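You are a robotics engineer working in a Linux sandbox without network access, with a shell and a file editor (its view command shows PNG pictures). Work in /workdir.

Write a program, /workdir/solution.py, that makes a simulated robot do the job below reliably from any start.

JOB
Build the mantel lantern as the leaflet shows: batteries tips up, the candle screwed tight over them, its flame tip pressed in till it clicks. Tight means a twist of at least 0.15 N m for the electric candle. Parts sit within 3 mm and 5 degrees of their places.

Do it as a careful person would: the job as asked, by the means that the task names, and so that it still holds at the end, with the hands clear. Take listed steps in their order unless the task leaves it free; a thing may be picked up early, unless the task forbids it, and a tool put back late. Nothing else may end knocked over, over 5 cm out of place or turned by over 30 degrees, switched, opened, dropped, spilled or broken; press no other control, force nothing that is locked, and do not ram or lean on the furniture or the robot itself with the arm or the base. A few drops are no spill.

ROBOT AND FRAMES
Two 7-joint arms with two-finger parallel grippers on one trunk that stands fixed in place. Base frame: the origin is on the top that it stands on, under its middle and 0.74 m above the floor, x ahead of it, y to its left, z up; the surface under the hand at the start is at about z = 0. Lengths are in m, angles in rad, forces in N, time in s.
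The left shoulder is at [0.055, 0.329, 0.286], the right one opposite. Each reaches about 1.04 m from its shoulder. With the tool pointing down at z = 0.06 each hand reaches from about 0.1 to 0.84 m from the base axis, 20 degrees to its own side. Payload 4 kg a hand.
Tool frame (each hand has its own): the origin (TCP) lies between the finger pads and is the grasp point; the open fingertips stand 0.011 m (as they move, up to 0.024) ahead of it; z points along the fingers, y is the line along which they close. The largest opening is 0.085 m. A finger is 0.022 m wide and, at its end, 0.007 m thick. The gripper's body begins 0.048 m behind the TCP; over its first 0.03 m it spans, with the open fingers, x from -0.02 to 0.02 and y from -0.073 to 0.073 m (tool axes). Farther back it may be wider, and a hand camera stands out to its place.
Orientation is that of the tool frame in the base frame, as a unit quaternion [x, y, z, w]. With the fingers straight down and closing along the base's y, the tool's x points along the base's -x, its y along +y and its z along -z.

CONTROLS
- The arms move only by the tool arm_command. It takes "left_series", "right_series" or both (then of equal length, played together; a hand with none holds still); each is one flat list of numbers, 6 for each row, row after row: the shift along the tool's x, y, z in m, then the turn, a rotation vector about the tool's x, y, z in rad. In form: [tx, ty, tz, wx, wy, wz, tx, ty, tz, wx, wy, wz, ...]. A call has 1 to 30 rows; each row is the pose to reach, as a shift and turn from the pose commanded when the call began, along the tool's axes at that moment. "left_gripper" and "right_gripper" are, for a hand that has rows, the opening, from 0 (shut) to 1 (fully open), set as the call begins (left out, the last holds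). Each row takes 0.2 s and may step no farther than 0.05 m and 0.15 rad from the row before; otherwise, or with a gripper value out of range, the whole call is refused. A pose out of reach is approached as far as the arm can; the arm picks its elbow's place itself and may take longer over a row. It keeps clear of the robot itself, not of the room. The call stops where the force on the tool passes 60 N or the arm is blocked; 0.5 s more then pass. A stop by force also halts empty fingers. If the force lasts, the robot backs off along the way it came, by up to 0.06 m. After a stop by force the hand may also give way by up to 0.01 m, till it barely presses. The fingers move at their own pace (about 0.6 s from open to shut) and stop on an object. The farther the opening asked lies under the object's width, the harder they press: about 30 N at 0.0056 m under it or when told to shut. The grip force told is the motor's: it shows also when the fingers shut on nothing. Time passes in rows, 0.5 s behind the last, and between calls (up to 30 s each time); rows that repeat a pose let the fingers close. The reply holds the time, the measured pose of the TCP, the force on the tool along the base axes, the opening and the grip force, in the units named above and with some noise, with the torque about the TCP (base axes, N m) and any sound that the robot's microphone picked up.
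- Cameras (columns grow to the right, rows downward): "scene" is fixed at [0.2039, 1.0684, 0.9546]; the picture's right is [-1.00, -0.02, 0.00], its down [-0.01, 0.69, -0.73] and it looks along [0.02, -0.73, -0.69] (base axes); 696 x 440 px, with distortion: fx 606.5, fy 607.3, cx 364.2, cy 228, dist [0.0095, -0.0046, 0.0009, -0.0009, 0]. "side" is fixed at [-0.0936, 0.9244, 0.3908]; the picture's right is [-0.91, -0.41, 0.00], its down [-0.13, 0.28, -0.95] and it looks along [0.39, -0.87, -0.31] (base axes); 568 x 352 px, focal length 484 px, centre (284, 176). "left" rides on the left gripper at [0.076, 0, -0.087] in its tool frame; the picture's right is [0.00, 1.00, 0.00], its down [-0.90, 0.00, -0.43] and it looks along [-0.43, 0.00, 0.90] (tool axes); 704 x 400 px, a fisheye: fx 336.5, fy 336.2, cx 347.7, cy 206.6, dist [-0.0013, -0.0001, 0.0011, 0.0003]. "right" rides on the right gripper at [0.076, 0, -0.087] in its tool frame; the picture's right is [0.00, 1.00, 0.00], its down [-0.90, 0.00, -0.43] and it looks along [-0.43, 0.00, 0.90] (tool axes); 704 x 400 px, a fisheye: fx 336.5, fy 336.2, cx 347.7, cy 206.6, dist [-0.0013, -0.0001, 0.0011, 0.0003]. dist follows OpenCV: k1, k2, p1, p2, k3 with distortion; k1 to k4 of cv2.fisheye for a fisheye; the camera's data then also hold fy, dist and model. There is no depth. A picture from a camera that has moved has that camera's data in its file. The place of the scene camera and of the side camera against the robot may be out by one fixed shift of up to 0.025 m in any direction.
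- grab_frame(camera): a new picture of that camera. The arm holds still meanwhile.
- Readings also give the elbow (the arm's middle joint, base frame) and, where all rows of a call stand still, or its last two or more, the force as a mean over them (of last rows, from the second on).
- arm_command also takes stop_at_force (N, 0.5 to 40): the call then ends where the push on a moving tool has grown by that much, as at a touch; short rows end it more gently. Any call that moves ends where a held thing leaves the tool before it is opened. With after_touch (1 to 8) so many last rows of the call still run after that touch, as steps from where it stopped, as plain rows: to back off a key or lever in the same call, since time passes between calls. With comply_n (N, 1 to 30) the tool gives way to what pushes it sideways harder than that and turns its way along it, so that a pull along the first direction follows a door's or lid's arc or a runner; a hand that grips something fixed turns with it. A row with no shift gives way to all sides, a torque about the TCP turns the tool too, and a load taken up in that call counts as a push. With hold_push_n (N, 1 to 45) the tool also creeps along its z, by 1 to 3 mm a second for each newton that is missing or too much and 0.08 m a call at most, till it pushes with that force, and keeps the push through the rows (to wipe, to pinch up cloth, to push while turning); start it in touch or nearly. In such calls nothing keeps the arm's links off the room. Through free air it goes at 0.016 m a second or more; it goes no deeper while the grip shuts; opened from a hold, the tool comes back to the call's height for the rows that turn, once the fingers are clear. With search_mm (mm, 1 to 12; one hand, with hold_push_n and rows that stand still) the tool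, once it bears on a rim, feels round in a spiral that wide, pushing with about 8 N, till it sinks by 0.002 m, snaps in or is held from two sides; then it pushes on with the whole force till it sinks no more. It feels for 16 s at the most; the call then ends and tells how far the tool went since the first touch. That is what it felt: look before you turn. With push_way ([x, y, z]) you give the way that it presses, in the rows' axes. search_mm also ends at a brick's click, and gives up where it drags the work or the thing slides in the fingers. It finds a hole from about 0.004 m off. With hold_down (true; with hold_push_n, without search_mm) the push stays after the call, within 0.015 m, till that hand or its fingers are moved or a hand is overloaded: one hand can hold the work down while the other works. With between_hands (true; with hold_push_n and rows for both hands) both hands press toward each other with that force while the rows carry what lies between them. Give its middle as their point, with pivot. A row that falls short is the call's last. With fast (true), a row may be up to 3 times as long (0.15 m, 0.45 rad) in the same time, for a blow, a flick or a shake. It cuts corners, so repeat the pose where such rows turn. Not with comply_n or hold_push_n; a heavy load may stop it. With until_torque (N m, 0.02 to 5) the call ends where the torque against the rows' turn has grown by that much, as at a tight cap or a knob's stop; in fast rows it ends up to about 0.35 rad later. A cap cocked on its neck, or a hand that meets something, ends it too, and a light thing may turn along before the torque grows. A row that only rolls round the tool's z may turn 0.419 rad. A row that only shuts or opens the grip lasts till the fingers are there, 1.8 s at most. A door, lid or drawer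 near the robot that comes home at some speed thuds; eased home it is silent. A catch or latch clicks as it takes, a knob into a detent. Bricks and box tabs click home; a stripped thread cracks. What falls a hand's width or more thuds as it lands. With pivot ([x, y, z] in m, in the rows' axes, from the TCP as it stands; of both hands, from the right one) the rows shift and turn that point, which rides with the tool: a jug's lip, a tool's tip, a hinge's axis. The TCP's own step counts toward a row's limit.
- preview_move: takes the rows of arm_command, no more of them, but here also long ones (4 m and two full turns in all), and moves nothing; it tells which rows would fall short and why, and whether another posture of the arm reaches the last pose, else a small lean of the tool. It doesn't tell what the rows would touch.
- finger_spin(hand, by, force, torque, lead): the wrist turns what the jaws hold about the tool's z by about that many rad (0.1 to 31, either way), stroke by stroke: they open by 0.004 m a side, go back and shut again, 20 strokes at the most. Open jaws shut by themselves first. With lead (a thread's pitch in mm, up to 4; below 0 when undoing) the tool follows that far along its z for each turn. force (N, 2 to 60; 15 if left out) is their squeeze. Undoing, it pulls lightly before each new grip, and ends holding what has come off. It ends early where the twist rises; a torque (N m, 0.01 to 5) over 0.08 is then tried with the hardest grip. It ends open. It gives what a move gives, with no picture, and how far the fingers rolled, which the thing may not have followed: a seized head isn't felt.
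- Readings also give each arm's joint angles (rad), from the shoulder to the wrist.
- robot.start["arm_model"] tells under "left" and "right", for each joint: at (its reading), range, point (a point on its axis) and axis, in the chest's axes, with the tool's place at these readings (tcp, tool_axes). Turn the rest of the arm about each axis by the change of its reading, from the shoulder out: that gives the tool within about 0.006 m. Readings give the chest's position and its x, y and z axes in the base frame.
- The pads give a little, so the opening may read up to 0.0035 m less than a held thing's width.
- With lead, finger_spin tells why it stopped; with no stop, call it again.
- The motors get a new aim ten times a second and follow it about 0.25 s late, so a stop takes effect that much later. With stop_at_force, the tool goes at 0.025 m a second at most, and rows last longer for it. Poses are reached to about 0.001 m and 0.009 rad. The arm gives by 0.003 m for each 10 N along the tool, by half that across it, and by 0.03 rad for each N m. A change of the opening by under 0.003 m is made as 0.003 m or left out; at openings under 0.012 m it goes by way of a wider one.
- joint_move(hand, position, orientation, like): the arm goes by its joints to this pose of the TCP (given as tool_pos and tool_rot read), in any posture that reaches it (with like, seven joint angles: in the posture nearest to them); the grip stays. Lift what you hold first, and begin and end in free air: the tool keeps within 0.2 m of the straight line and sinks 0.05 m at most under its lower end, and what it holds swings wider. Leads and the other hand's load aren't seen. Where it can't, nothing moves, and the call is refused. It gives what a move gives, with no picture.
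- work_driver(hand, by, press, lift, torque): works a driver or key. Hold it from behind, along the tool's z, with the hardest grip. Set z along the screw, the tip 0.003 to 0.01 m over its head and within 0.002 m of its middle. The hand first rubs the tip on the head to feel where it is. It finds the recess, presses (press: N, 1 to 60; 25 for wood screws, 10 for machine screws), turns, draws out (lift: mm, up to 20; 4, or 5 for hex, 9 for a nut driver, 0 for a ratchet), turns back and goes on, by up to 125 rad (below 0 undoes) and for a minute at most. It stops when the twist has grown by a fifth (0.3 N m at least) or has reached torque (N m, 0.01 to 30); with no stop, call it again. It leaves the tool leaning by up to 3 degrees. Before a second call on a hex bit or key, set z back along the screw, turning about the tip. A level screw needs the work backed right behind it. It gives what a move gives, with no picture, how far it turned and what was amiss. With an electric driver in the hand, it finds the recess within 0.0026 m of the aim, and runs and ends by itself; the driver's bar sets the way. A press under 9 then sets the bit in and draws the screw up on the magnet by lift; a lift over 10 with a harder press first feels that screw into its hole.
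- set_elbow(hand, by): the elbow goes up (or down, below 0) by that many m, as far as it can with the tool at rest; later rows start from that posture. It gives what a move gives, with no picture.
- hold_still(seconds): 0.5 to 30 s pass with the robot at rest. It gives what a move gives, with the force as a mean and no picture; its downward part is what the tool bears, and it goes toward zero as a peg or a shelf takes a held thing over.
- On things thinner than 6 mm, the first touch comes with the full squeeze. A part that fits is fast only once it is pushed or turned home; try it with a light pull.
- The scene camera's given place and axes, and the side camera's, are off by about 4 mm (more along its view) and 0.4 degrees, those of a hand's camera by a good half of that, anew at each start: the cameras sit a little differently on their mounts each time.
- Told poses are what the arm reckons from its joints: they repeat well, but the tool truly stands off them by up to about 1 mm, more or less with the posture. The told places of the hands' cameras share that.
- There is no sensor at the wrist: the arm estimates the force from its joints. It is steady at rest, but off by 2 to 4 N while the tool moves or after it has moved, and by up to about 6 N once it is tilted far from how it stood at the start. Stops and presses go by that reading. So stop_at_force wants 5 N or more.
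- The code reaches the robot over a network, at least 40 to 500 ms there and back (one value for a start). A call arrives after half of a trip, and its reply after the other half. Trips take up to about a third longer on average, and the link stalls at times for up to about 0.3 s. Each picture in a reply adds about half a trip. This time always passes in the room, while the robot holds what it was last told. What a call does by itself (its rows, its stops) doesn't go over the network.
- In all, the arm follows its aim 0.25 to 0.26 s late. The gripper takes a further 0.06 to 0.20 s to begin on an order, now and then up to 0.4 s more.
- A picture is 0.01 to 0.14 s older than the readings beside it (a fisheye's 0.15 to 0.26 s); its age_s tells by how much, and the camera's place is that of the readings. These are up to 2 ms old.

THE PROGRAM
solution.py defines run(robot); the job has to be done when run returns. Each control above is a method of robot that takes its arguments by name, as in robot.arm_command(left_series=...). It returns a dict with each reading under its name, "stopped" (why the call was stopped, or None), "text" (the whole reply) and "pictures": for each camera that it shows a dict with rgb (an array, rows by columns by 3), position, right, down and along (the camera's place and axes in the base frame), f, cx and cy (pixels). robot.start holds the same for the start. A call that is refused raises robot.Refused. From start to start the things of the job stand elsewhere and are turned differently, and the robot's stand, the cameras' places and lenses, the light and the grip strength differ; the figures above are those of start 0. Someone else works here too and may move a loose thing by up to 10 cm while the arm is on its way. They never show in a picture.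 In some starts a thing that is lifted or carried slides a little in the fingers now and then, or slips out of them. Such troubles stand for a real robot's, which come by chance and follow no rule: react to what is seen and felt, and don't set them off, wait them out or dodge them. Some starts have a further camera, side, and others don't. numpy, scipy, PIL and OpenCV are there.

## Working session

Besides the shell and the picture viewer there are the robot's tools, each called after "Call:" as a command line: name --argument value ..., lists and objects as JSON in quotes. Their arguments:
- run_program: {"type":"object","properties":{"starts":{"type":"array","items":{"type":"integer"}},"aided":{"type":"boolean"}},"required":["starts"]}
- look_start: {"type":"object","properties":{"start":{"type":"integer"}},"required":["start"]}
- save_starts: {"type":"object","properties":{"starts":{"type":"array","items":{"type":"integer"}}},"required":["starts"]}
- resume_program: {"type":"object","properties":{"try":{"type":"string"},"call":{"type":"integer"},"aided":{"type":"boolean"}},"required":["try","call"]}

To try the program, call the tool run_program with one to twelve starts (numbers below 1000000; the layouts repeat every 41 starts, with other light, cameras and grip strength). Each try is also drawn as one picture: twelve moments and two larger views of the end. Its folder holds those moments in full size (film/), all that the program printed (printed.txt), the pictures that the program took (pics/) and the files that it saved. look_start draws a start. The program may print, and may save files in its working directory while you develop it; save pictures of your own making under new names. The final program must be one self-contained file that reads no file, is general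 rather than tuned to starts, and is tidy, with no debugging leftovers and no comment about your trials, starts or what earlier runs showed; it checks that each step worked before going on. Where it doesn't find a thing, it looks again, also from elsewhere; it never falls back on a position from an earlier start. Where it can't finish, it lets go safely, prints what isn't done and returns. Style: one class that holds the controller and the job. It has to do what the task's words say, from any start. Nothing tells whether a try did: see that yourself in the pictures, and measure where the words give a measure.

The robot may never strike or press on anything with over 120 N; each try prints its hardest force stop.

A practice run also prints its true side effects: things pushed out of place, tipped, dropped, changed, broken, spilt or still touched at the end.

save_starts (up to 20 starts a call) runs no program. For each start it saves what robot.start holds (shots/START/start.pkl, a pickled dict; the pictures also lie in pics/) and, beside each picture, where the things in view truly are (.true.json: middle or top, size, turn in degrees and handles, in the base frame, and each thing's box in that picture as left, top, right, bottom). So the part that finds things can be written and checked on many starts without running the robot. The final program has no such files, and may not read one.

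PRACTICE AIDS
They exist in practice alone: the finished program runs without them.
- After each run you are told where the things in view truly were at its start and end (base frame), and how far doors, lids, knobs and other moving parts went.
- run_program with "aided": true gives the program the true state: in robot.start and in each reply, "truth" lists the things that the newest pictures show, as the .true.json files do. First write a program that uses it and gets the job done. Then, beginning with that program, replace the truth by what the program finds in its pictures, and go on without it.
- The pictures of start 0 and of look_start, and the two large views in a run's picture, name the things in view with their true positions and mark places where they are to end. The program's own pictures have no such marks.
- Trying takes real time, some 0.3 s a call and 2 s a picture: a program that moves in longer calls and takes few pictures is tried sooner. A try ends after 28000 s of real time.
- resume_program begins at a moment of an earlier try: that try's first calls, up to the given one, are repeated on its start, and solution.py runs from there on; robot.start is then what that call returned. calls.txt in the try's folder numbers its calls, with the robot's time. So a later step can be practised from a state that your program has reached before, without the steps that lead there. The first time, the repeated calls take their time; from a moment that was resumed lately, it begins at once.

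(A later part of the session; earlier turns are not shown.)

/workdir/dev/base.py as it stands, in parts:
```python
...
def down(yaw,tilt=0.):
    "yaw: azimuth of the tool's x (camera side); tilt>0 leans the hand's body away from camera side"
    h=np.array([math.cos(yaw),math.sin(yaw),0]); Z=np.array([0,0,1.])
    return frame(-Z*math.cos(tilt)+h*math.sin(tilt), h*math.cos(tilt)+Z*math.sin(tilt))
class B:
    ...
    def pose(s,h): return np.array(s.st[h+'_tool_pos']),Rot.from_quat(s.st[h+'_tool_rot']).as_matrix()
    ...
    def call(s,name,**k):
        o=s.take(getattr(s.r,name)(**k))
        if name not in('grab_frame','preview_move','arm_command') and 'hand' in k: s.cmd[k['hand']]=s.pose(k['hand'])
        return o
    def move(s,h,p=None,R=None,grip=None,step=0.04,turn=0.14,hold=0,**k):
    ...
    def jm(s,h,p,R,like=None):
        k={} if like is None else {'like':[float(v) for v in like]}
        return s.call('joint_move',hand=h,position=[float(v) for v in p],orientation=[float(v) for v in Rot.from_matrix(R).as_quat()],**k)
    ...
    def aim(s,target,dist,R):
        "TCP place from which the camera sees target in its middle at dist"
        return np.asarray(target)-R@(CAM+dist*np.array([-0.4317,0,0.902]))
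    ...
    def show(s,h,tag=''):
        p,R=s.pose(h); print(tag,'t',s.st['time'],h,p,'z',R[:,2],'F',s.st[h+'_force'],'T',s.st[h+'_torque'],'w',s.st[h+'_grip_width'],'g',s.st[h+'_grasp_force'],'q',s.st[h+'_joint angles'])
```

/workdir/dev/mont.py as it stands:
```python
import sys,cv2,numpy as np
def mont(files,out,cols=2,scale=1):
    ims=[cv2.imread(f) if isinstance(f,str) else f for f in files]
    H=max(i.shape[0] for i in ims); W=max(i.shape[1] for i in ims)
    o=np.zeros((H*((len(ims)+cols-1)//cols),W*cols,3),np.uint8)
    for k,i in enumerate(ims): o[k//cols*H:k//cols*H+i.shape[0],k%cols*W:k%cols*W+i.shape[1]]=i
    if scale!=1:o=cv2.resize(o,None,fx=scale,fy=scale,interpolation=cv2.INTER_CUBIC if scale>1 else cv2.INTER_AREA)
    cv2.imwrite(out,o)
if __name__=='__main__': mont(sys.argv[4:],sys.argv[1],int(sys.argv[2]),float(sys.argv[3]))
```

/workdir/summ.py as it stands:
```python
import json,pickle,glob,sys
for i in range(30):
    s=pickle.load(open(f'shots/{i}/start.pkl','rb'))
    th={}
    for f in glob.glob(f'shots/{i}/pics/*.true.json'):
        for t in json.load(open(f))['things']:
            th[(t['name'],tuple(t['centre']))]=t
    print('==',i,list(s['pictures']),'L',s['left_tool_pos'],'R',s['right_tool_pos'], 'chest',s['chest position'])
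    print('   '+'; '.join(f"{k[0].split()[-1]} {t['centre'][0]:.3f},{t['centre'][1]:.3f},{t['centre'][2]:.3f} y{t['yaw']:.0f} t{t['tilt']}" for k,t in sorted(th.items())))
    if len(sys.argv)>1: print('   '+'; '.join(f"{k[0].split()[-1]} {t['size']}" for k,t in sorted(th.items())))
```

View /workdir/v/a.png

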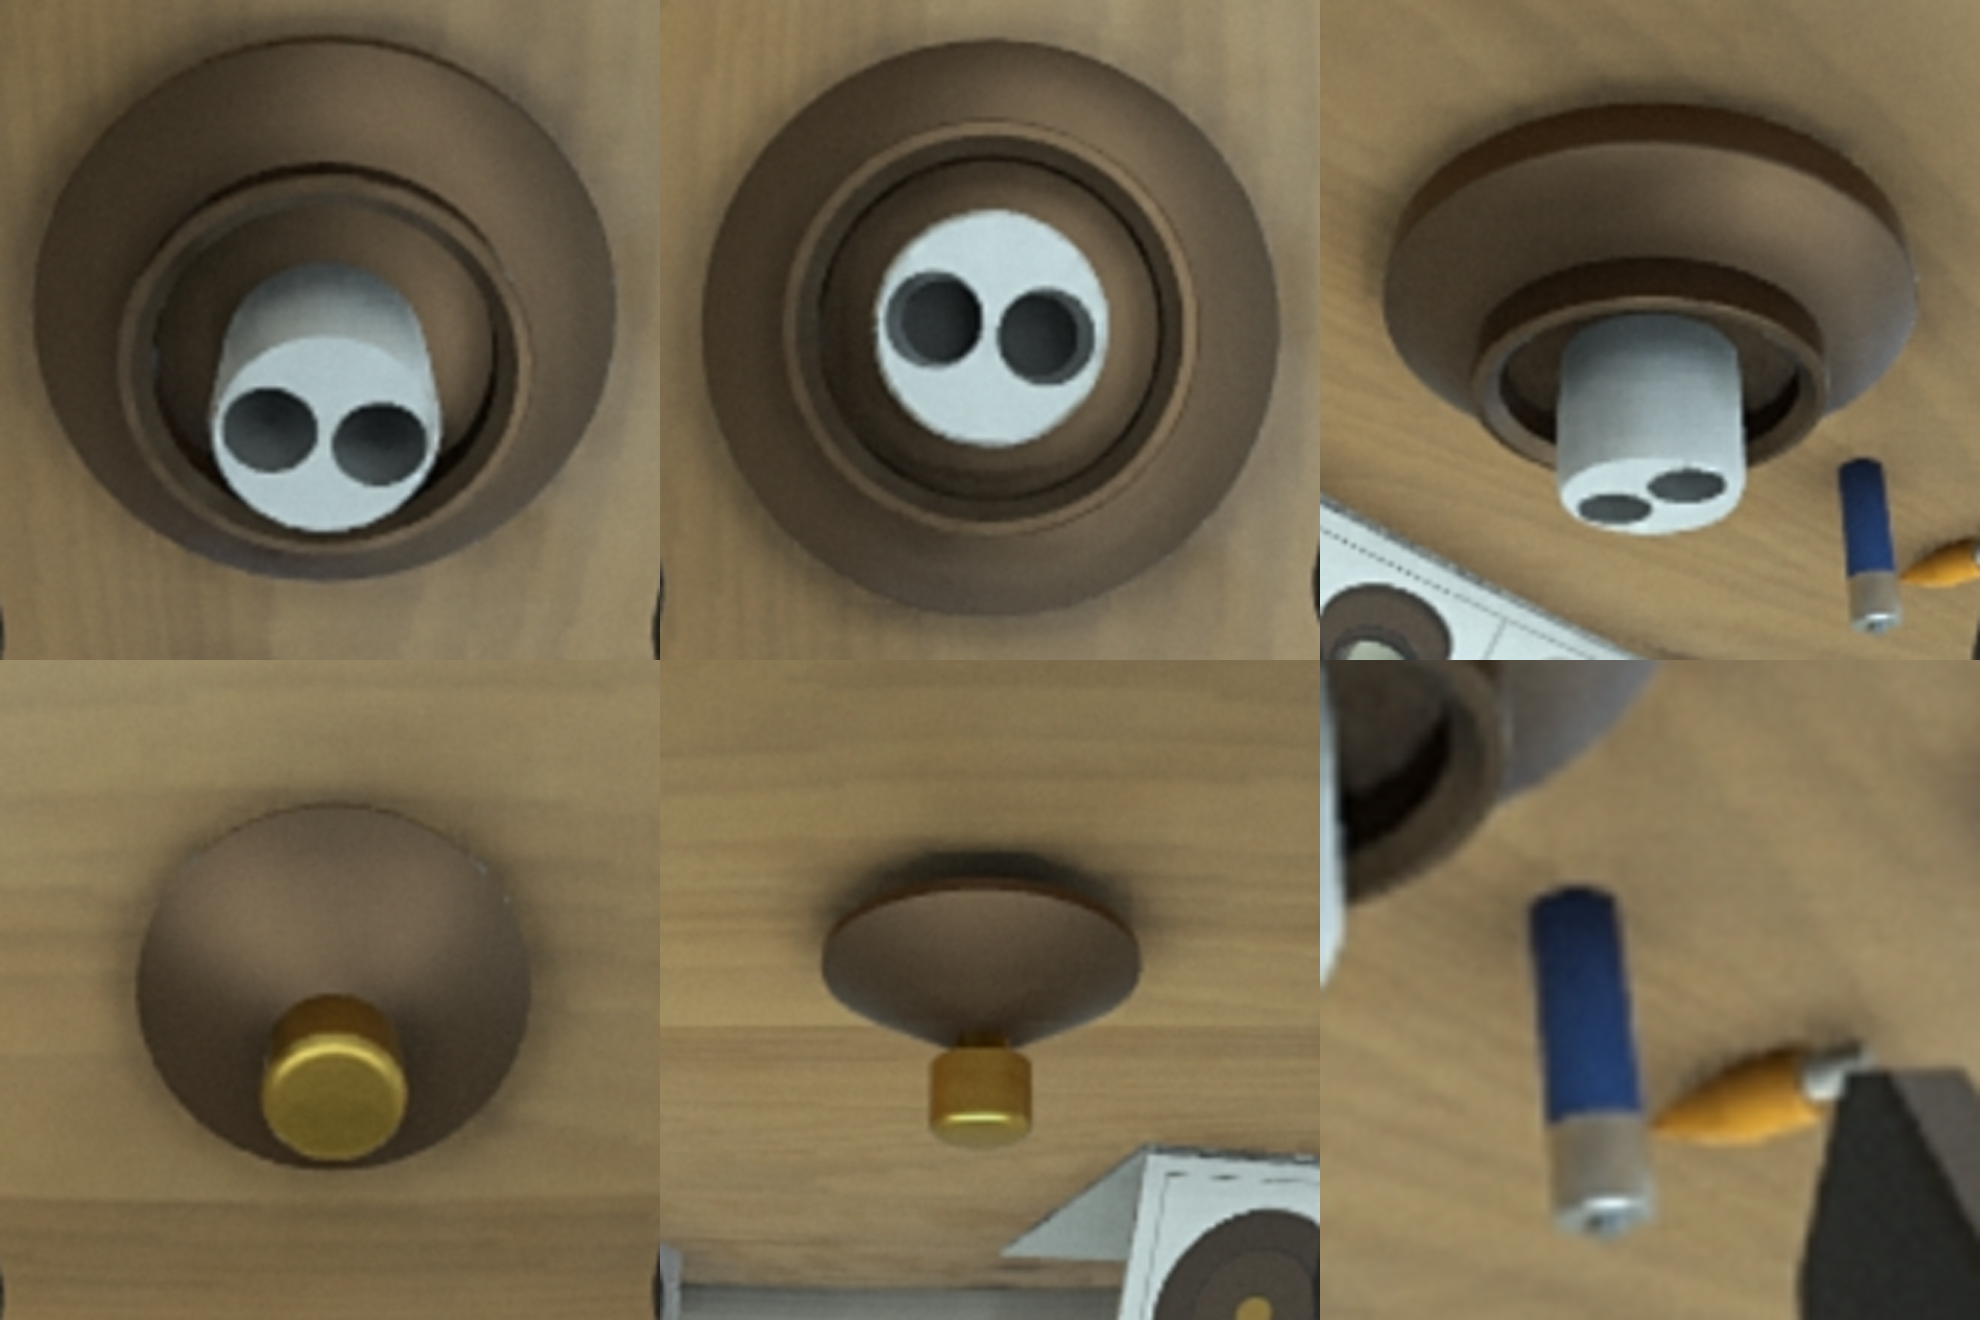

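```bash
cd /workdir; cat > dev/kin.py <<'E'
class Kin:
    def __init__(s,start,h):
        m=start['arm_model'][h]; C=np.array(start['chest axes']).T; c=np.array(start['chest position'])
        s.at=np.array(m['at']); s.lo,s.hi=np.array(m['range']).T
        s.pt=np.array(m['point'])@C.T+c; s.ax=np.array(m['axis'])@C.T; s.ax/=np.linalg.norm(s.ax,axis=1)[:,None]
        s.tcp=C@m['tcp']+c; s.R0=Rot.from_matrix(C@np.array(m['tool_axes']).T).as_matrix()
        s.K=np.array([np.cross(np.eye(3),a) for a in s.ax])
    def fk(s,q):
        q=np.atleast_2d(q); n=len(q); R=np.tile(np.eye(3),(n,1,1)); t=np.zeros((n,3)); P=[];A=[]
        for i in range(7):
            P.append(R@s.pt[i]+t); A.append(R@s.ax[i]); d=(q[:,i]-s.at[i])[:,None,None]
            R=R@(np.eye(3)+np.sin(d)*s.K[i]+(1-np.cos(d))*(s.K[i]@s.K[i])); t=P[-1]-R@s.pt[i]
        return R@s.tcp+t,R@s.R0,np.stack(P,1),np.stack(A,1)
    def ik(s,p,R,q,its=40):
        q=np.array(q,float); mid=(s.lo+s.hi)/2; half=(s.hi-s.lo)/2
        for it in range(its):
            t,Q,P,A=s.fk(q)
            e=np.hstack([p-t,0.3*Rot.from_matrix(R@Q.transpose(0,2,1)).as_rotvec()])
            J=np.concatenate([np.cross(A,t[:,None]-P),0.3*A],2).transpose(0,2,1)
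            Ji=J.transpose(0,2,1)@np.linalg.inv(J@J.transpose(0,2,1)+4e-4*np.eye(6))
            g=-0.3*((q-mid)/half)**5
            g[:,:3]+=0.6*np.cross(A[:,:3],P[:,3:4]-P[:,:3])[:,:,2]
            if it>its-6: g*=0
            dq=g+(Ji@(e-(J@g[...,None])[...,0])[...,None])[...,0]
            q=np.clip(q+dq/np.maximum(1,np.abs(dq).max(1,keepdims=True)/0.5),s.lo+0.02,s.hi-0.02)
        t,Q,P,A=s.fk(q)
        err=np.linalg.norm(p-t,axis=1)+0.3*Rot.from_matrix(R@Q.transpose(0,2,1)).magnitude()
        return q,err,P
    def best(s,p,R,q0):
        rng=np.random.default_rng(0)
        seeds=np.vstack([q0,np.clip(q0+rng.normal(size=(40,7))*[.6,.3,.6,.3,1,.5,2],s.lo,s.hi)])
        q,err,P=s.ik(p,R,seeds)
        mar=np.minimum(q-s.lo,s.hi-q).min(1)
        c=100*(err>0.003)+err+3*np.maximum(0,0.4-mar)-2*P[:,3,2]+0.1*np.abs(q-q0).sum(1)
        i=c.argmin(); return q[i],err[i],mar[i]
def goj(b,h,p,R):
    k=Kin(b.r.start,h) ; q,e,m=k.best(np.array(p),R,np.array(b.st[h+'_joint angles']))
    o=b.jm(h,p,R,q); print('jm',q,round(e,4),round(m,2),'got',np.array(o[h+'_joint angles']),o['stopped']); return o
E
cat > dev/e2.py <<'E'
def run(robot):
    b=B(robot); h='left'
    b.move('right',[0.35,-0.25,0.40])
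    print(b.call('preview_move',left_series=[0,0,0,0,0,1.5,0,0,0,0,0,3.0]))
    print(b.call('preview_move',left_series=[0,0,0.1,0,0,0]))
    tip=[0.629,-0.043,0.007]; can=[0.574,0.276,0.023]; ch=[0.061,0.168,0.09]
    for tgt,d,yaw,tilt in [(tip,0.15,math.pi*0.75,0.2),(tip,0.15,math.pi*0.25,0.44),([0.553,-0.031,0.04],0.16,math.pi*0.6,0.2),
        ([0.635,0.06,0.018],0.16,math.pi*0.5,0.44),(can,0.17,math.pi*0.5,0.44),(can,0.17,math.pi*0.45,-0.7),(can,0.17,-math.pi*0.55,-0.7),
        (ch,0.22,0,0),(ch,0.24,0,-0.6)]:
        R=down(yaw,tilt); p=b.aim(tgt,d,R); p[2]=max(p[2],0.05)
        c=b.cmd[h][0]
        b.move(h,[c[0],c[1],0.27])
        try: goj(b,h,[p[0],p[1],0.27],R)
        except robot.Refused as e: print('refused',e); continue
        o=b.move(h,p,R); b.show(h); print('miss',np.linalg.norm(b.pose(h)[0]-p)); b.cmd[h]=b.pose(h)
        pic=b.pic(h)
E
cat dev/base.py dev/kin.py dev/e2.py > solution.py
```

```text
(no output)
```

Call:
run_program --starts '[4]'

```text
start 4: the program ran to its end; ended at 67 s after 35 calls; force stops 0; side effects: none; picture: runs/004_start4/film.png
truly, at the start (base frame, m): lantern foot middle [0.448, -0.013, 0.025], turned -99.0 degrees; battery middle [0.76, -0.063, 0.025], turned 175.0 degrees; battery middle [0.553, -0.031, 0.025], turned -61.0 degrees; frosted glass chimney middle [0.061, 0.168, 0.068], turned 24.0 degrees; lantern roof middle [0.284, 0.025, 0.025], turned -122.0 degrees; electric candle middle [0.574, 0.276, 0.023], turned -103.0 degrees; flame tip middle [0.629, -0.043, 0.007], turned -4.0 degrees; leaflet middle [0.52, -0.277, 0.133], turned 164.0 degrees; parts block middle [0.635, 0.06, 0.009], turned -180.0 degrees
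truly, at the end (base frame, m): lantern foot middle [0.448, -0.013, 0.025], turned -99.0 degrees; battery middle [0.76, -0.063, 0.025], turned 175.0 degrees; battery middle [0.553, -0.031, 0.025], turned -61.0 degrees; frosted glass chimney middle [0.061, 0.168, 0.068], turned 24.0 degrees; lantern roof middle [0.284, 0.025, 0.025], turned -122.0 degrees; electric candle middle [0.574, 0.276, 0.023], turned -103.0 degrees; flame tip middle [0.629, -0.043, 0.007], turned -4.0 degrees; leaflet middle [0.52, -0.277, 0.133], turned 164.0 degrees
one, 'text': 'every row is in reach', 'every row is in reach': '', 'pictures': {}}
refused it found no way there; nothing moved
jm [ 0.8644  0.9992  0.2183  0.4549  0.2581  1.677  -1.5018] 0.0 0.37 got [ 0.859  0.995  0.188  0.463  0.281  1.674 -1.51 ] None
 t 16.9 left [ 0.6077 -0.0648  0.05  ] z [ 0.3029  0.2991 -0.9049] F [1.2, -0.3, 0.1] T [0.18, -0.04, -0.09] w 0.0851 g 0.1 q [0.894, 1.136, 0.204, 0.88, 0.278, 1.155, -1.707]
miss 0.0004451670287352807
jm [ 0.7071  1.1234  0.1806  0.0975 -0.05    2.022  -2.5214] 0.0385 0.02 got [ 0.716  1.091  0.175  0.178 -0.037  2.033 -2.519] None
 t 24.4 left [ 0.5573 -0.0478  0.0945] z [-0.0674  0.1887 -0.9797] F [0.1, 1.0, -0.3] T [-0.15, -0.04, 0.03] w 0.0851 g 0.2 q [0.735, 1.091, 0.119, 0.747, 0.0, 1.478, -2.559]
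miss 0.001436566342572144
refused it found no way there; nothing moved
jm [ 0.4829  0.6412  0.1683  1.1664  0.3139  1.4976 -1.9588] 0.0 0.54 got [ 0.496  0.641  0.192  1.168  0.3    1.494 -1.948] None
 t 32.1 left [0.5746 0.245  0.0818] z [ 0.0028  0.4277 -0.9039] F [-1.2, 0.7, -0.9] T [0.09, -0.21, -0.05] w 0.0851 g 0.1 q [0.504, 0.855, 0.192, 1.417, 0.307, 1.063, -2.112]
miss 0.0007190018506920899
jm [-0.3511  0.7329 -0.0565  1.1371 -0.5784  1.6164 -1.0348] 0.0 0.43 got [-0.353  0.731 -0.059  1.14  -0.578  1.614 -1.031] None
 t 40.2 left [0.58   0.3162 0.0748] z [-0.1023 -0.6391 -0.7623] F [0.3, -1.0, -0.3] T [0.14, -0.04, -0.3] w 0.0851 g 0.1 q [-0.356, 0.977, -0.061, 1.332, -0.597, 1.255, -0.782]
miss 0.0007261381661168075
jm [ 0.5307  0.676  -0.0289  1.2431  0.6539  1.5473  1.0453] 0.0 0.49 got [ 0.524  0.675 -0.042  1.244  0.66   1.55   1.04 ] None
 t 51.6 left [0.5676 0.2356 0.0745] z [ 0.1004  0.6395 -0.7622] F [0.0, 1.1, -0.8] T [0.04, -0.05, 0.02] w 0.0851 g 0.1 q [0.538, 0.937, -0.016, 1.429, 0.712, 1.196, 0.763]
miss 0.0009360544521916336
jm [ 0.5223 -0.4079 -0.5496  2.2196 -0.2178  1.2815 -0.9715] 0.0 0.31 got [ 0.499 -0.41  -0.562  2.218 -0.223  1.285 -0.955] None
 t 62.2 left [0.0792 0.1683 0.2014] z [ 0.002  0.    -1.   ] F [-0.5, -0.8, -0.9] T [0.12, -0.08, -0.14] w 0.0851 g 0.0 q [0.454, -0.305, -0.716, 2.403, -0.237, 0.984, -1.019]
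miss 0.0008310691908619712
jm [ 0.0416  0.1741 -0.5626  2.0198 -0.2434  1.4785 -0.5356] 0.0 0.51 got [ 0.045  0.176 -0.557  2.019 -0.244  1.48  -0.532] None
 t 66.7 left [0.1562 0.168  0.181 ] z [-0.5656  0.0025 -0.8247] F [-0.1, 0.6, 0.4] T [-0.12, -0.04, 0.01] w 0.0851 g 0.0 q [0.113, 0.36, -0.532, 2.175, -0.19, 1.148, -0.538]
miss 0.0007484445067354311
```

```bash
cd /workdir; head -c 900 runs/004_start4/printed.txt; python3 dev/mont.py v/a.png 3 0.9 $(ls runs/004_start4/pics/*left.png | tail -7); ls runs/004_start4/pics/*left.png
```

```text
{'stopped': None, 'text': 'left hand would fall short: row 1, 2 (row 1: joint 6, 7 at its end (1 is at the shoulder); short by 0.002 m and 0.052 rad; another posture of the arm reaches the last pose)', 'left hand would fall short': 'row 1, 2 (row 1: joint 6, 7 at its end (1 is at the shoulder); short by 0.002 m and 0.052 rad; another posture of the arm reaches the last pose)', 'pictures': {}}
{'stopped': None, 'text': 'every row is in reach', 'every row is in reach': '', 'pictures': {}}
refused it found no way there; nothing moved
jm [ 0.8644  0.9992  0.2183  0.4549  0.2581  1.677  -1.5018] 0.0 0.37 got [ 0.859  0.995  0.188  0.463  0.281  1.674 -1.51 ] None
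 t 16.9 left [ 0.6077 -0.0648  0.05  ] z [ 0.3029  0.2991 -0.9049] F [1.2, -0.3, 0.1] T [0.18, -0.04, -0.09] w 0.0851 g 0.1 q [0.894, 1.136, 0.204, 0.88, 0.278, 1.155, -1.707]
miss 0.0004451670287352807
jm [ 0.7071  1.1234  0.1806  0runs/004_start4/pics/000_left.png
runs/004_start4/pics/010_left.png
runs/004_start4/pics/015_left.png
runs/004_start4/pics/022_left.png
runs/004_start4/pics/027_left.png
runs/004_start4/pics/032_left.png
runs/004_start4/pics/037_left.png
runs/004_start4/pics/042_left.png
```

View /workdir/v/a.png

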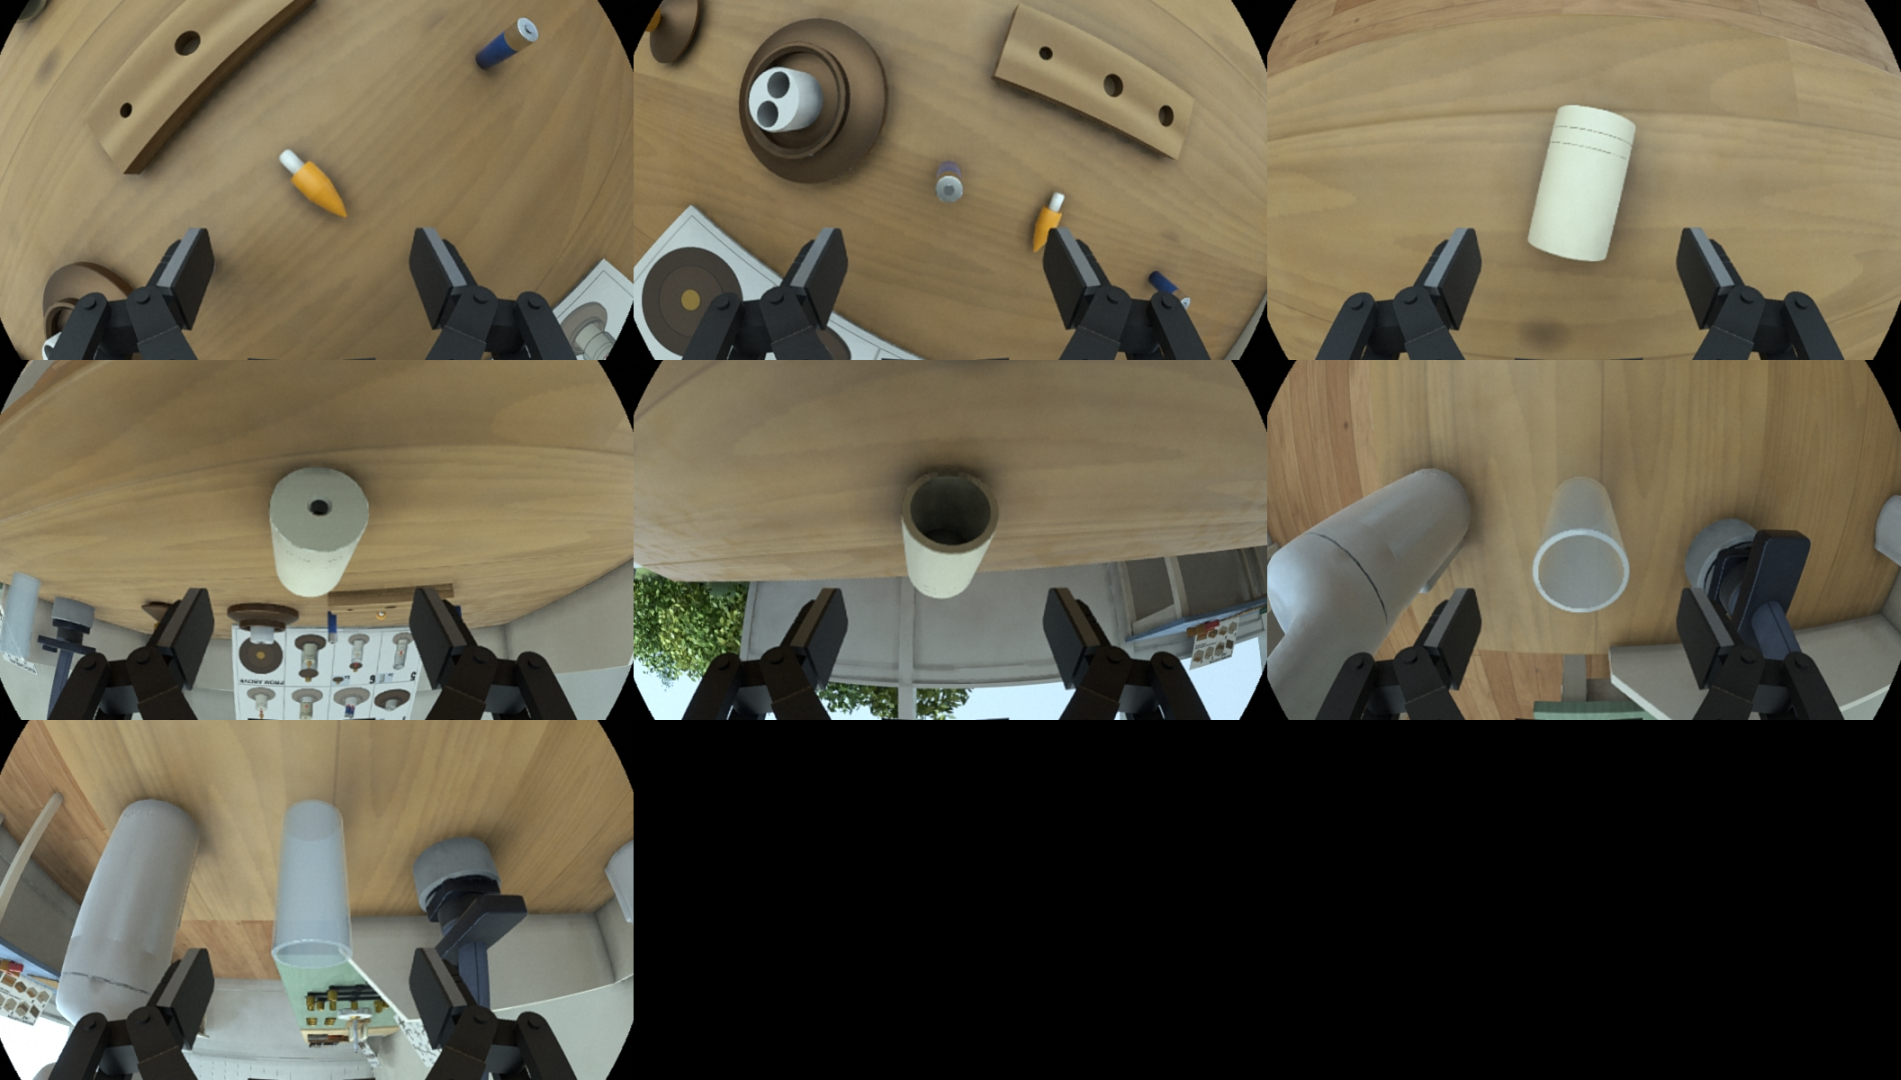

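```bash
cd /workdir
cat > dev/vis.py <<'E'
import numpy as np, cv2, json, glob
from scipy.spatial.transform import Rotation as Rot
from scipy.ndimage import map_coordinates
from scipy.optimize import least_squares
np.set_printoptions(precision=4,suppress=True,linewidth=160)
def load(f):
    p=json.load(open(f.replace('.png','.json'))); p={k:(np.array(v) if isinstance(v,list) else v) for k,v in p.items()}
    p['rgb']=cv2.imread(f)[:,:,::-1].copy(); return p
def cam(p,cal=np.zeros(6)):
    A=np.column_stack([p['right'],p['down'],p['along']]); A=Rot.from_matrix(A).as_matrix()
    return p['position']+A@cal[:3],A@Rot.from_rotvec(cal[3:]).as_matrix()
def proj(p,X,cal=np.zeros(6)):
    c,A=cam(p,cal); Y=(np.asarray(X)-c)@A; r=np.hypot(Y[...,0],Y[...,1])+1e-12; t=np.arctan2(r,Y[...,2]); k=p['dist']
    td=t*(1+k[0]*t**2+k[1]*t**4+k[2]*t**6+k[3]*t**8)
    return np.stack([p['cx']+p['f']*td*Y[...,0]/r,p['cy']+p['fy']*td*Y[...,1]/r],-1)
def basis(a):
    a=a/np.linalg.norm(a); u=np.cross(a,[0,0,1.]) if abs(a[2])<0.9 else np.cross([0,1.,0],a); u/=np.linalg.norm(u); return u,np.cross(a,u),a
def inside(prof,r,z):
    P=np.array(prof); ins=np.zeros(r.shape,bool)
    for (r0,z0),(r1,z1) in zip(P,np.roll(P,-1,0)):
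        if z0!=z1: ins^=((z0>z)!=(z1>z))&(r<r0+(z-z0)*(r1-r0)/(z1-z0))
    return ins
def contour(prof,c,a,eye,rings=None,n=48,sides=True):
    "points, tangents, visible"
    u,v,a=basis(np.asarray(a,float)); P=[];T=[]
    ph=np.linspace(0,2*np.pi,n,endpoint=False); e=np.cos(ph)[:,None]*u+np.sin(ph)[:,None]*v; te=np.cross(a,e)
    for i in (rings if rings is not None else range(len(prof))):
        r,z=prof[i]
        if r>0: P.append(c+r*e+z*a); T.append(te)
    ok=[np.ones(len(q),bool) for q in P]
    d=eye-c; dz=d@a; rho=np.hypot(d@u,d@v); p0=np.arctan2(d@v,d@u)
    if sides:
      for (r0,z0),(r1,z1) in zip(prof,prof[1:]):
        if z1-z0<=1e-5: continue
        k=(r0+(dz-z0)*(r1-r0)/(z1-z0))/rho
        for sg in(1,-1):
            an=p0+sg*np.arccos(np.clip(k,-1,1)); e1=np.cos(an)*u+np.sin(an)*v; t=np.linspace(.15,.85,6)[:,None]
            A=c+r0*e1+z0*a; Bq=c+r1*e1+z1*a; P.append(A+(Bq-A)*t); T.append(np.tile((Bq-A)/np.linalg.norm(Bq-A),(6,1))); ok.append(np.full(6,abs(k)<0.98))
    return np.vstack(P),np.vstack(T),np.concatenate(ok)
def visible(prof,c,a,P,eye):
    a=np.asarray(a,float)/np.linalg.norm(a); d=eye-P; d/=np.linalg.norm(d,axis=1)[:,None]
    S=P[:,None]+d[:,None]*np.geomspace(0.001,0.1,30)[None,:,None]-c; z=S@a; r=np.linalg.norm(S-z[...,None]*a,axis=-1)
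    return ~inside(prof,r+0.0002,z).any(1)
def snap(p,uv,nrm,rng):
    if 'f32' not in p: p['f32']=cv2.GaussianBlur(np.sqrt(p['rgb'].astype(np.float32)*255),(0,0),0.7)
    t=np.arange(-rng-1,rng+1.01,0.5); tg=nrm[:,::-1]*[1,-1]; S=0
    for o in(-1,0,1):
        xy=(uv[:,None]+o*tg[:,None]+nrm[:,None]*t[None,:,None]).astype(np.float32); S=S+cv2.remap(p['f32'],xy[...,0],xy[...,1],cv2.INTER_CUBIC)/3
    g=np.linalg.norm(S[:,2:]-S[:,:-2],axis=-1); t=t[1:-1]; i=g[:,1:-1].argmax(1)+1; k=np.arange(len(g))
    a,b,c=g[k,i-1],g[k,i],g[k,i+1]; pk=(b>=a)&(b>=c)
    return t[i]+0.25*(a-c)/np.minimum(a-2*b+c,-1e-6)*pk, b*pk
def fit(model,x0,pics,prior,ranges=(6,4,2,1.5),thr=5,show=None):
    "model(x,pic)->P,T,ok,cal"
    x=np.array(x0,float); x0=x.copy()
    for rng in ranges:
        obs=[]
        for p in pics:
            P,T,ok,cal=model(x,p,True); uv=proj(p,P,cal); tg=proj(p,P+1e-4*T,cal)-uv; n=tg[:,::-1]*[1,-1]/np.linalg.norm(tg,axis=1)[:,None]
            d,g=snap(p,uv,n,rng); H,W=p['rgb'].shape[:2]
            ok=ok&(g>thr)&(uv>4).all(1)&(uv<[W-5,H-5]).all(1); obs.append((ok,uv+n*d[:,None],n,np.sqrt(np.minimum(g,30)/30)))
        def res(x):
            o=[(x-x0)/prior*0.3]
            for p,(ok,q,n,w) in zip(pics,obs):
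                P,T,_,cal=model(x,p,False); o.append((w*((proj(p,P,cal)-q)*n).sum(1))[ok])
            return np.concatenate(o)
        r=least_squares(res,x,loss='cauchy',f_scale=max(0.3,rng/5),x_scale=np.minimum(prior,0.002)); x=r.x
    print('n',len(r.fun),'med',np.median(np.abs(r.fun)))
    if show:
        ims=[]
        for p,(ok,q,n,w) in zip(pics,obs):
            P,T,vis,cal=model(x,p,True); uv=proj(p,P,cal); lo=np.maximum(uv[vis].min(0)-10,0).astype(int); hi=(uv[vis].max(0)+10).astype(int)
            s=min(6,480/max(hi-lo)); im=cv2.resize(p['rgb'][lo[1]:hi[1],lo[0]:hi[0],::-1],None,fx=s,fy=s,interpolation=cv2.INTER_CUBIC)
            for a,o in zip(uv[vis],ok[vis]): cv2.circle(im,tuple(np.round((a-lo+.5)*s-.5).astype(int)),1,(0,255,0) if o else (0,0,255),-1)
            ims.append(im)
        from mont import mont; mont(ims,show,4)
    return x
E
cat > dev/m1.py <<'E'
import sys; sys.path.insert(0,'dev')
from vis import *
pics=[load(f'runs/003_start4/pics/{n}_left.png') for n in('007','012','017','022','031','036','041')]+[load('runs/004_start4/pics/015_left.png')]
Z=np.array([0,0,1.])
def model(x,p,vis):
    cal=x[:6]; c=np.array([x[6],x[7],0]); g=x[9:]
    prof=[(0,0),(.056,0),(.056,g[0]),(g[1],g[2]),(g[1],g[3]),(g[4],g[3]),(g[5],g[2]+.002),(g[5],g[2]),(g[6],g[2]),(g[6],g[9]),(0,g[9])]
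    eye=cam(p,cal)[0]; P,T,ok=contour(prof,c,Z,eye,[1,2,3,4,5,8,9])
    for s in(1,-1):
        Q,U,k=contour([(g[7],g[9])],c+s*g[8]*np.array([np.cos(x[8]),np.sin(x[8]),0]),Z,eye,n=24,sides=False); P=np.vstack([P,Q]);T=np.vstack([T,U]);ok=np.r_[ok,k]
    if vis: ok&=visible(prof,c,Z,P,eye)
    return P,T,ok,cal
x0=np.r_[np.zeros(6),.448,-.013,np.radians(-99),.008,.036,.016,.026,.0335,.0305,.0185,.0074,.0087,.05]
pr=np.r_[[.002]*3,[.005]*3,.01,.01,1,[.003]*9,.0005]
x=fit(model,x0,pics,pr,(5,4,3,2,1.5,1.5),show='v/a.png'); print(x[:6]*1000,x[6:9],x[9:]*1000)
E
python3 dev/m1.py
```

```text
n 2068 med 0.41814738189230544
[ 1.2692  1.6121 -1.2954 -1.0245 -0.0396  3.3822] [ 0.4486 -0.0118 -1.7248] [12.3656 34.3117 20.2034 26.4099 34.2108 30.5    17.3024  7.1007  8.4804 51.3379]
```

View /workdir/v/a.png

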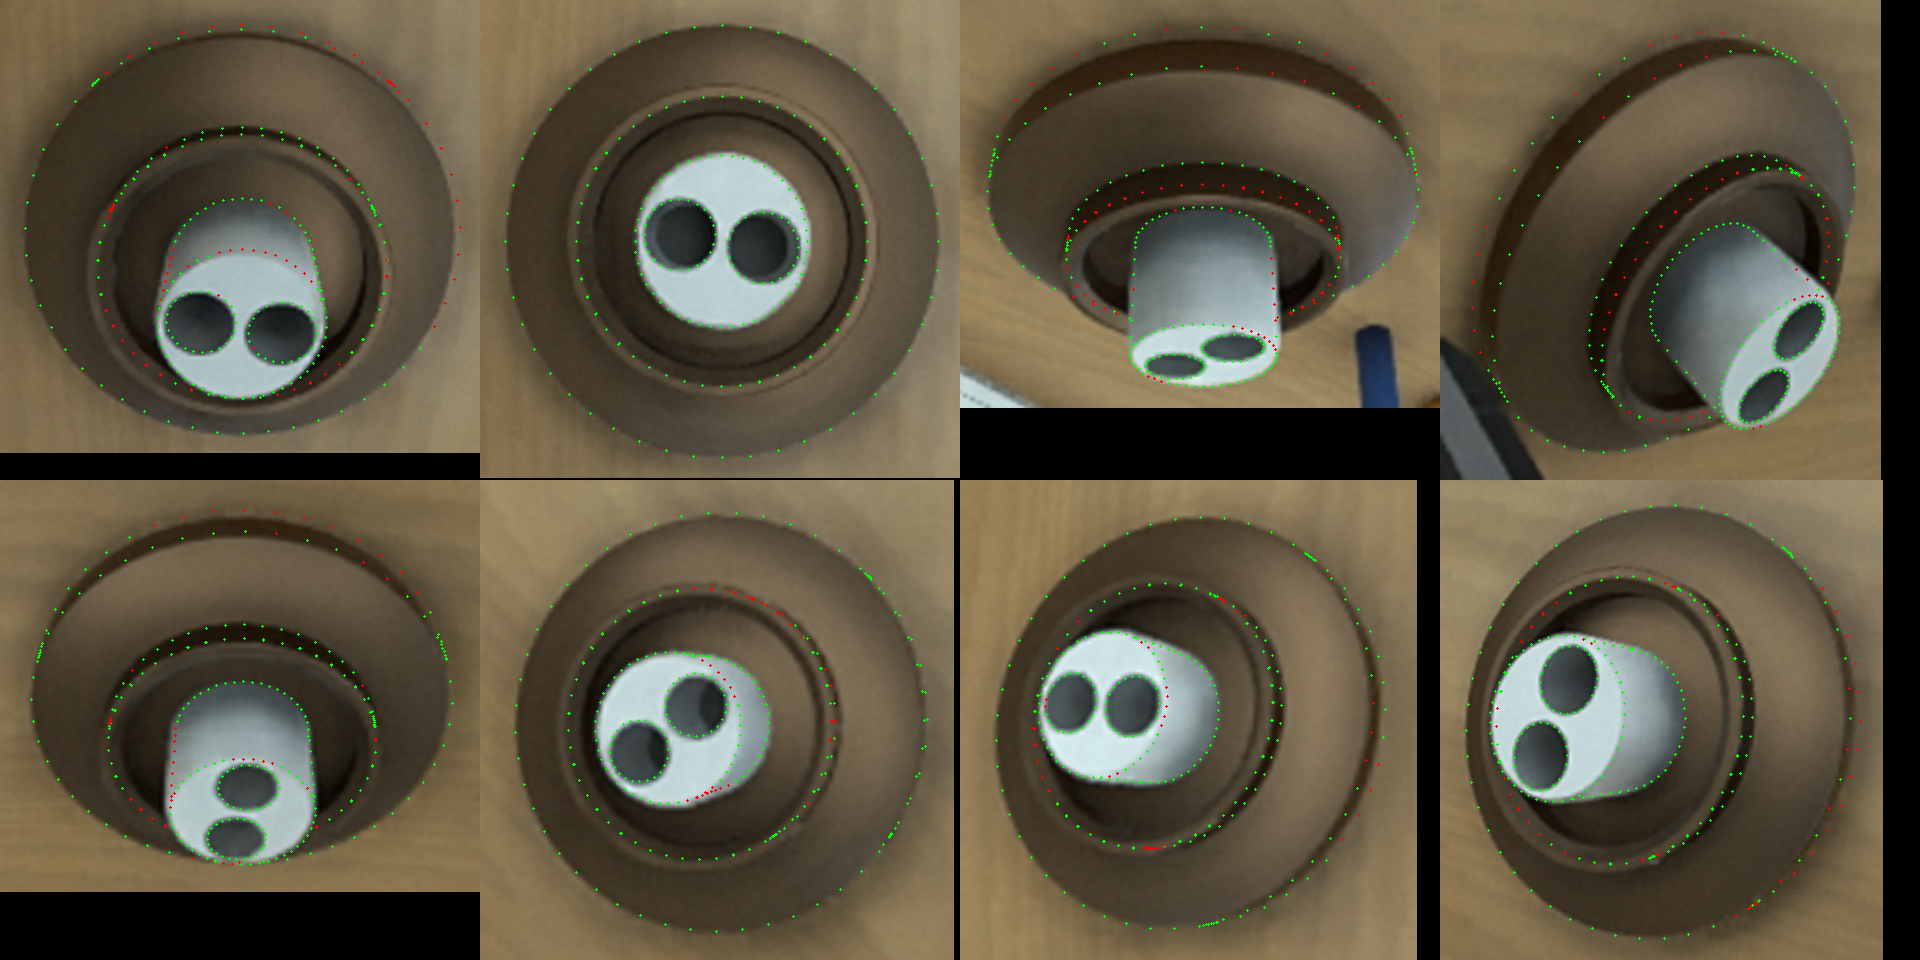

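```bash
cd /workdir; cat > dev/m1.py <<'E'
import sys; sys.path.insert(0,'dev')
from vis import *
pics=[load(f'runs/003_start4/pics/{n}_left.png') for n in('007','012','017','022','031','036','041')]+[load('runs/004_start4/pics/015_left.png')]
for i,p in enumerate(pics): p['i']=i
Z=np.array([0,0,1.])
def model(x,p,vis):
    cal=x[:6]; c=np.array([x[6],x[7],0])+x[21+3*p['i']:24+3*p['i']]; g=x[9:]
    prof=[(0,0),(.056,0),(.056,g[0]),(g[1],g[2]),(g[1],g[3]),(g[4],g[3]),(g[5],g[10]),(g[5],g[11]),(g[6],g[11]),(g[6],g[9]),(0,g[9])]
    eye=cam(p,cal)[0]; P,T,ok=contour(prof,c,Z,eye,[1,2,3,4,5,6,8,9])
    for s in(1,-1):
        Q,U,k=contour([(g[7],g[9])],c+s*g[8]*np.array([np.cos(x[8]),np.sin(x[8]),0]),Z,eye,n=24,sides=False); P=np.vstack([P,Q]);T=np.vstack([T,U]);ok=np.r_[ok,k]
    if vis: ok&=visible(prof,c,Z,P,eye)
    return P,T,ok,cal
x0=np.r_[.0013,.0016,-.0013,0,0,.003,.4486,-.012,np.radians(-99),.010,.036,.018,.029,.0335,.0305,.0178,.0074,.0087,.05,.024,.018,np.tile([0,0,.001],8)]
pr=np.r_[[.002]*3,[.005]*3,.01,.01,1,[.003]*9,.0001,.002,.002,[.001]*24]
x=fit(model,x0,pics,pr,(3,2,1.5,1.5,1,1),show='v/a.png'); print(x[:6]*1000,x[6:9],x[9:21]*1000); print(x[21:].reshape(-1,3)*1000)
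E
python3 dev/m1.py
```

```text
Traceback (most recent call last):
  File "/workdir/dev/m1.py", line 16, in <module>
    x=fit(model,x0,pics,pr,(3,2,1.5,1.5,1,1),show='v/a.png'); print(x[:6]*1000,x[6:9],x[9:21]*1000); print(x[21:].reshape(-1,3)*1000)
  File "/workdir/dev/vis.py", line 66, in fit
    r=least_squares(res,x,loss='cauchy',f_scale=max(0.3,rng/5),x_scale=np.minimum(prior,0.002)); x=r.x
  File "/workdir/dev/vis.py", line 64, in res
    P,T,_,cal=model(x,p,False); o.append((w*((proj(p,P,cal)-q)*n).sum(1))[ok])
                                              ~~~~~~~~~~~~~^~
ValueError: operands could not be broadcast together with shapes (468,2) (480,2) 
```

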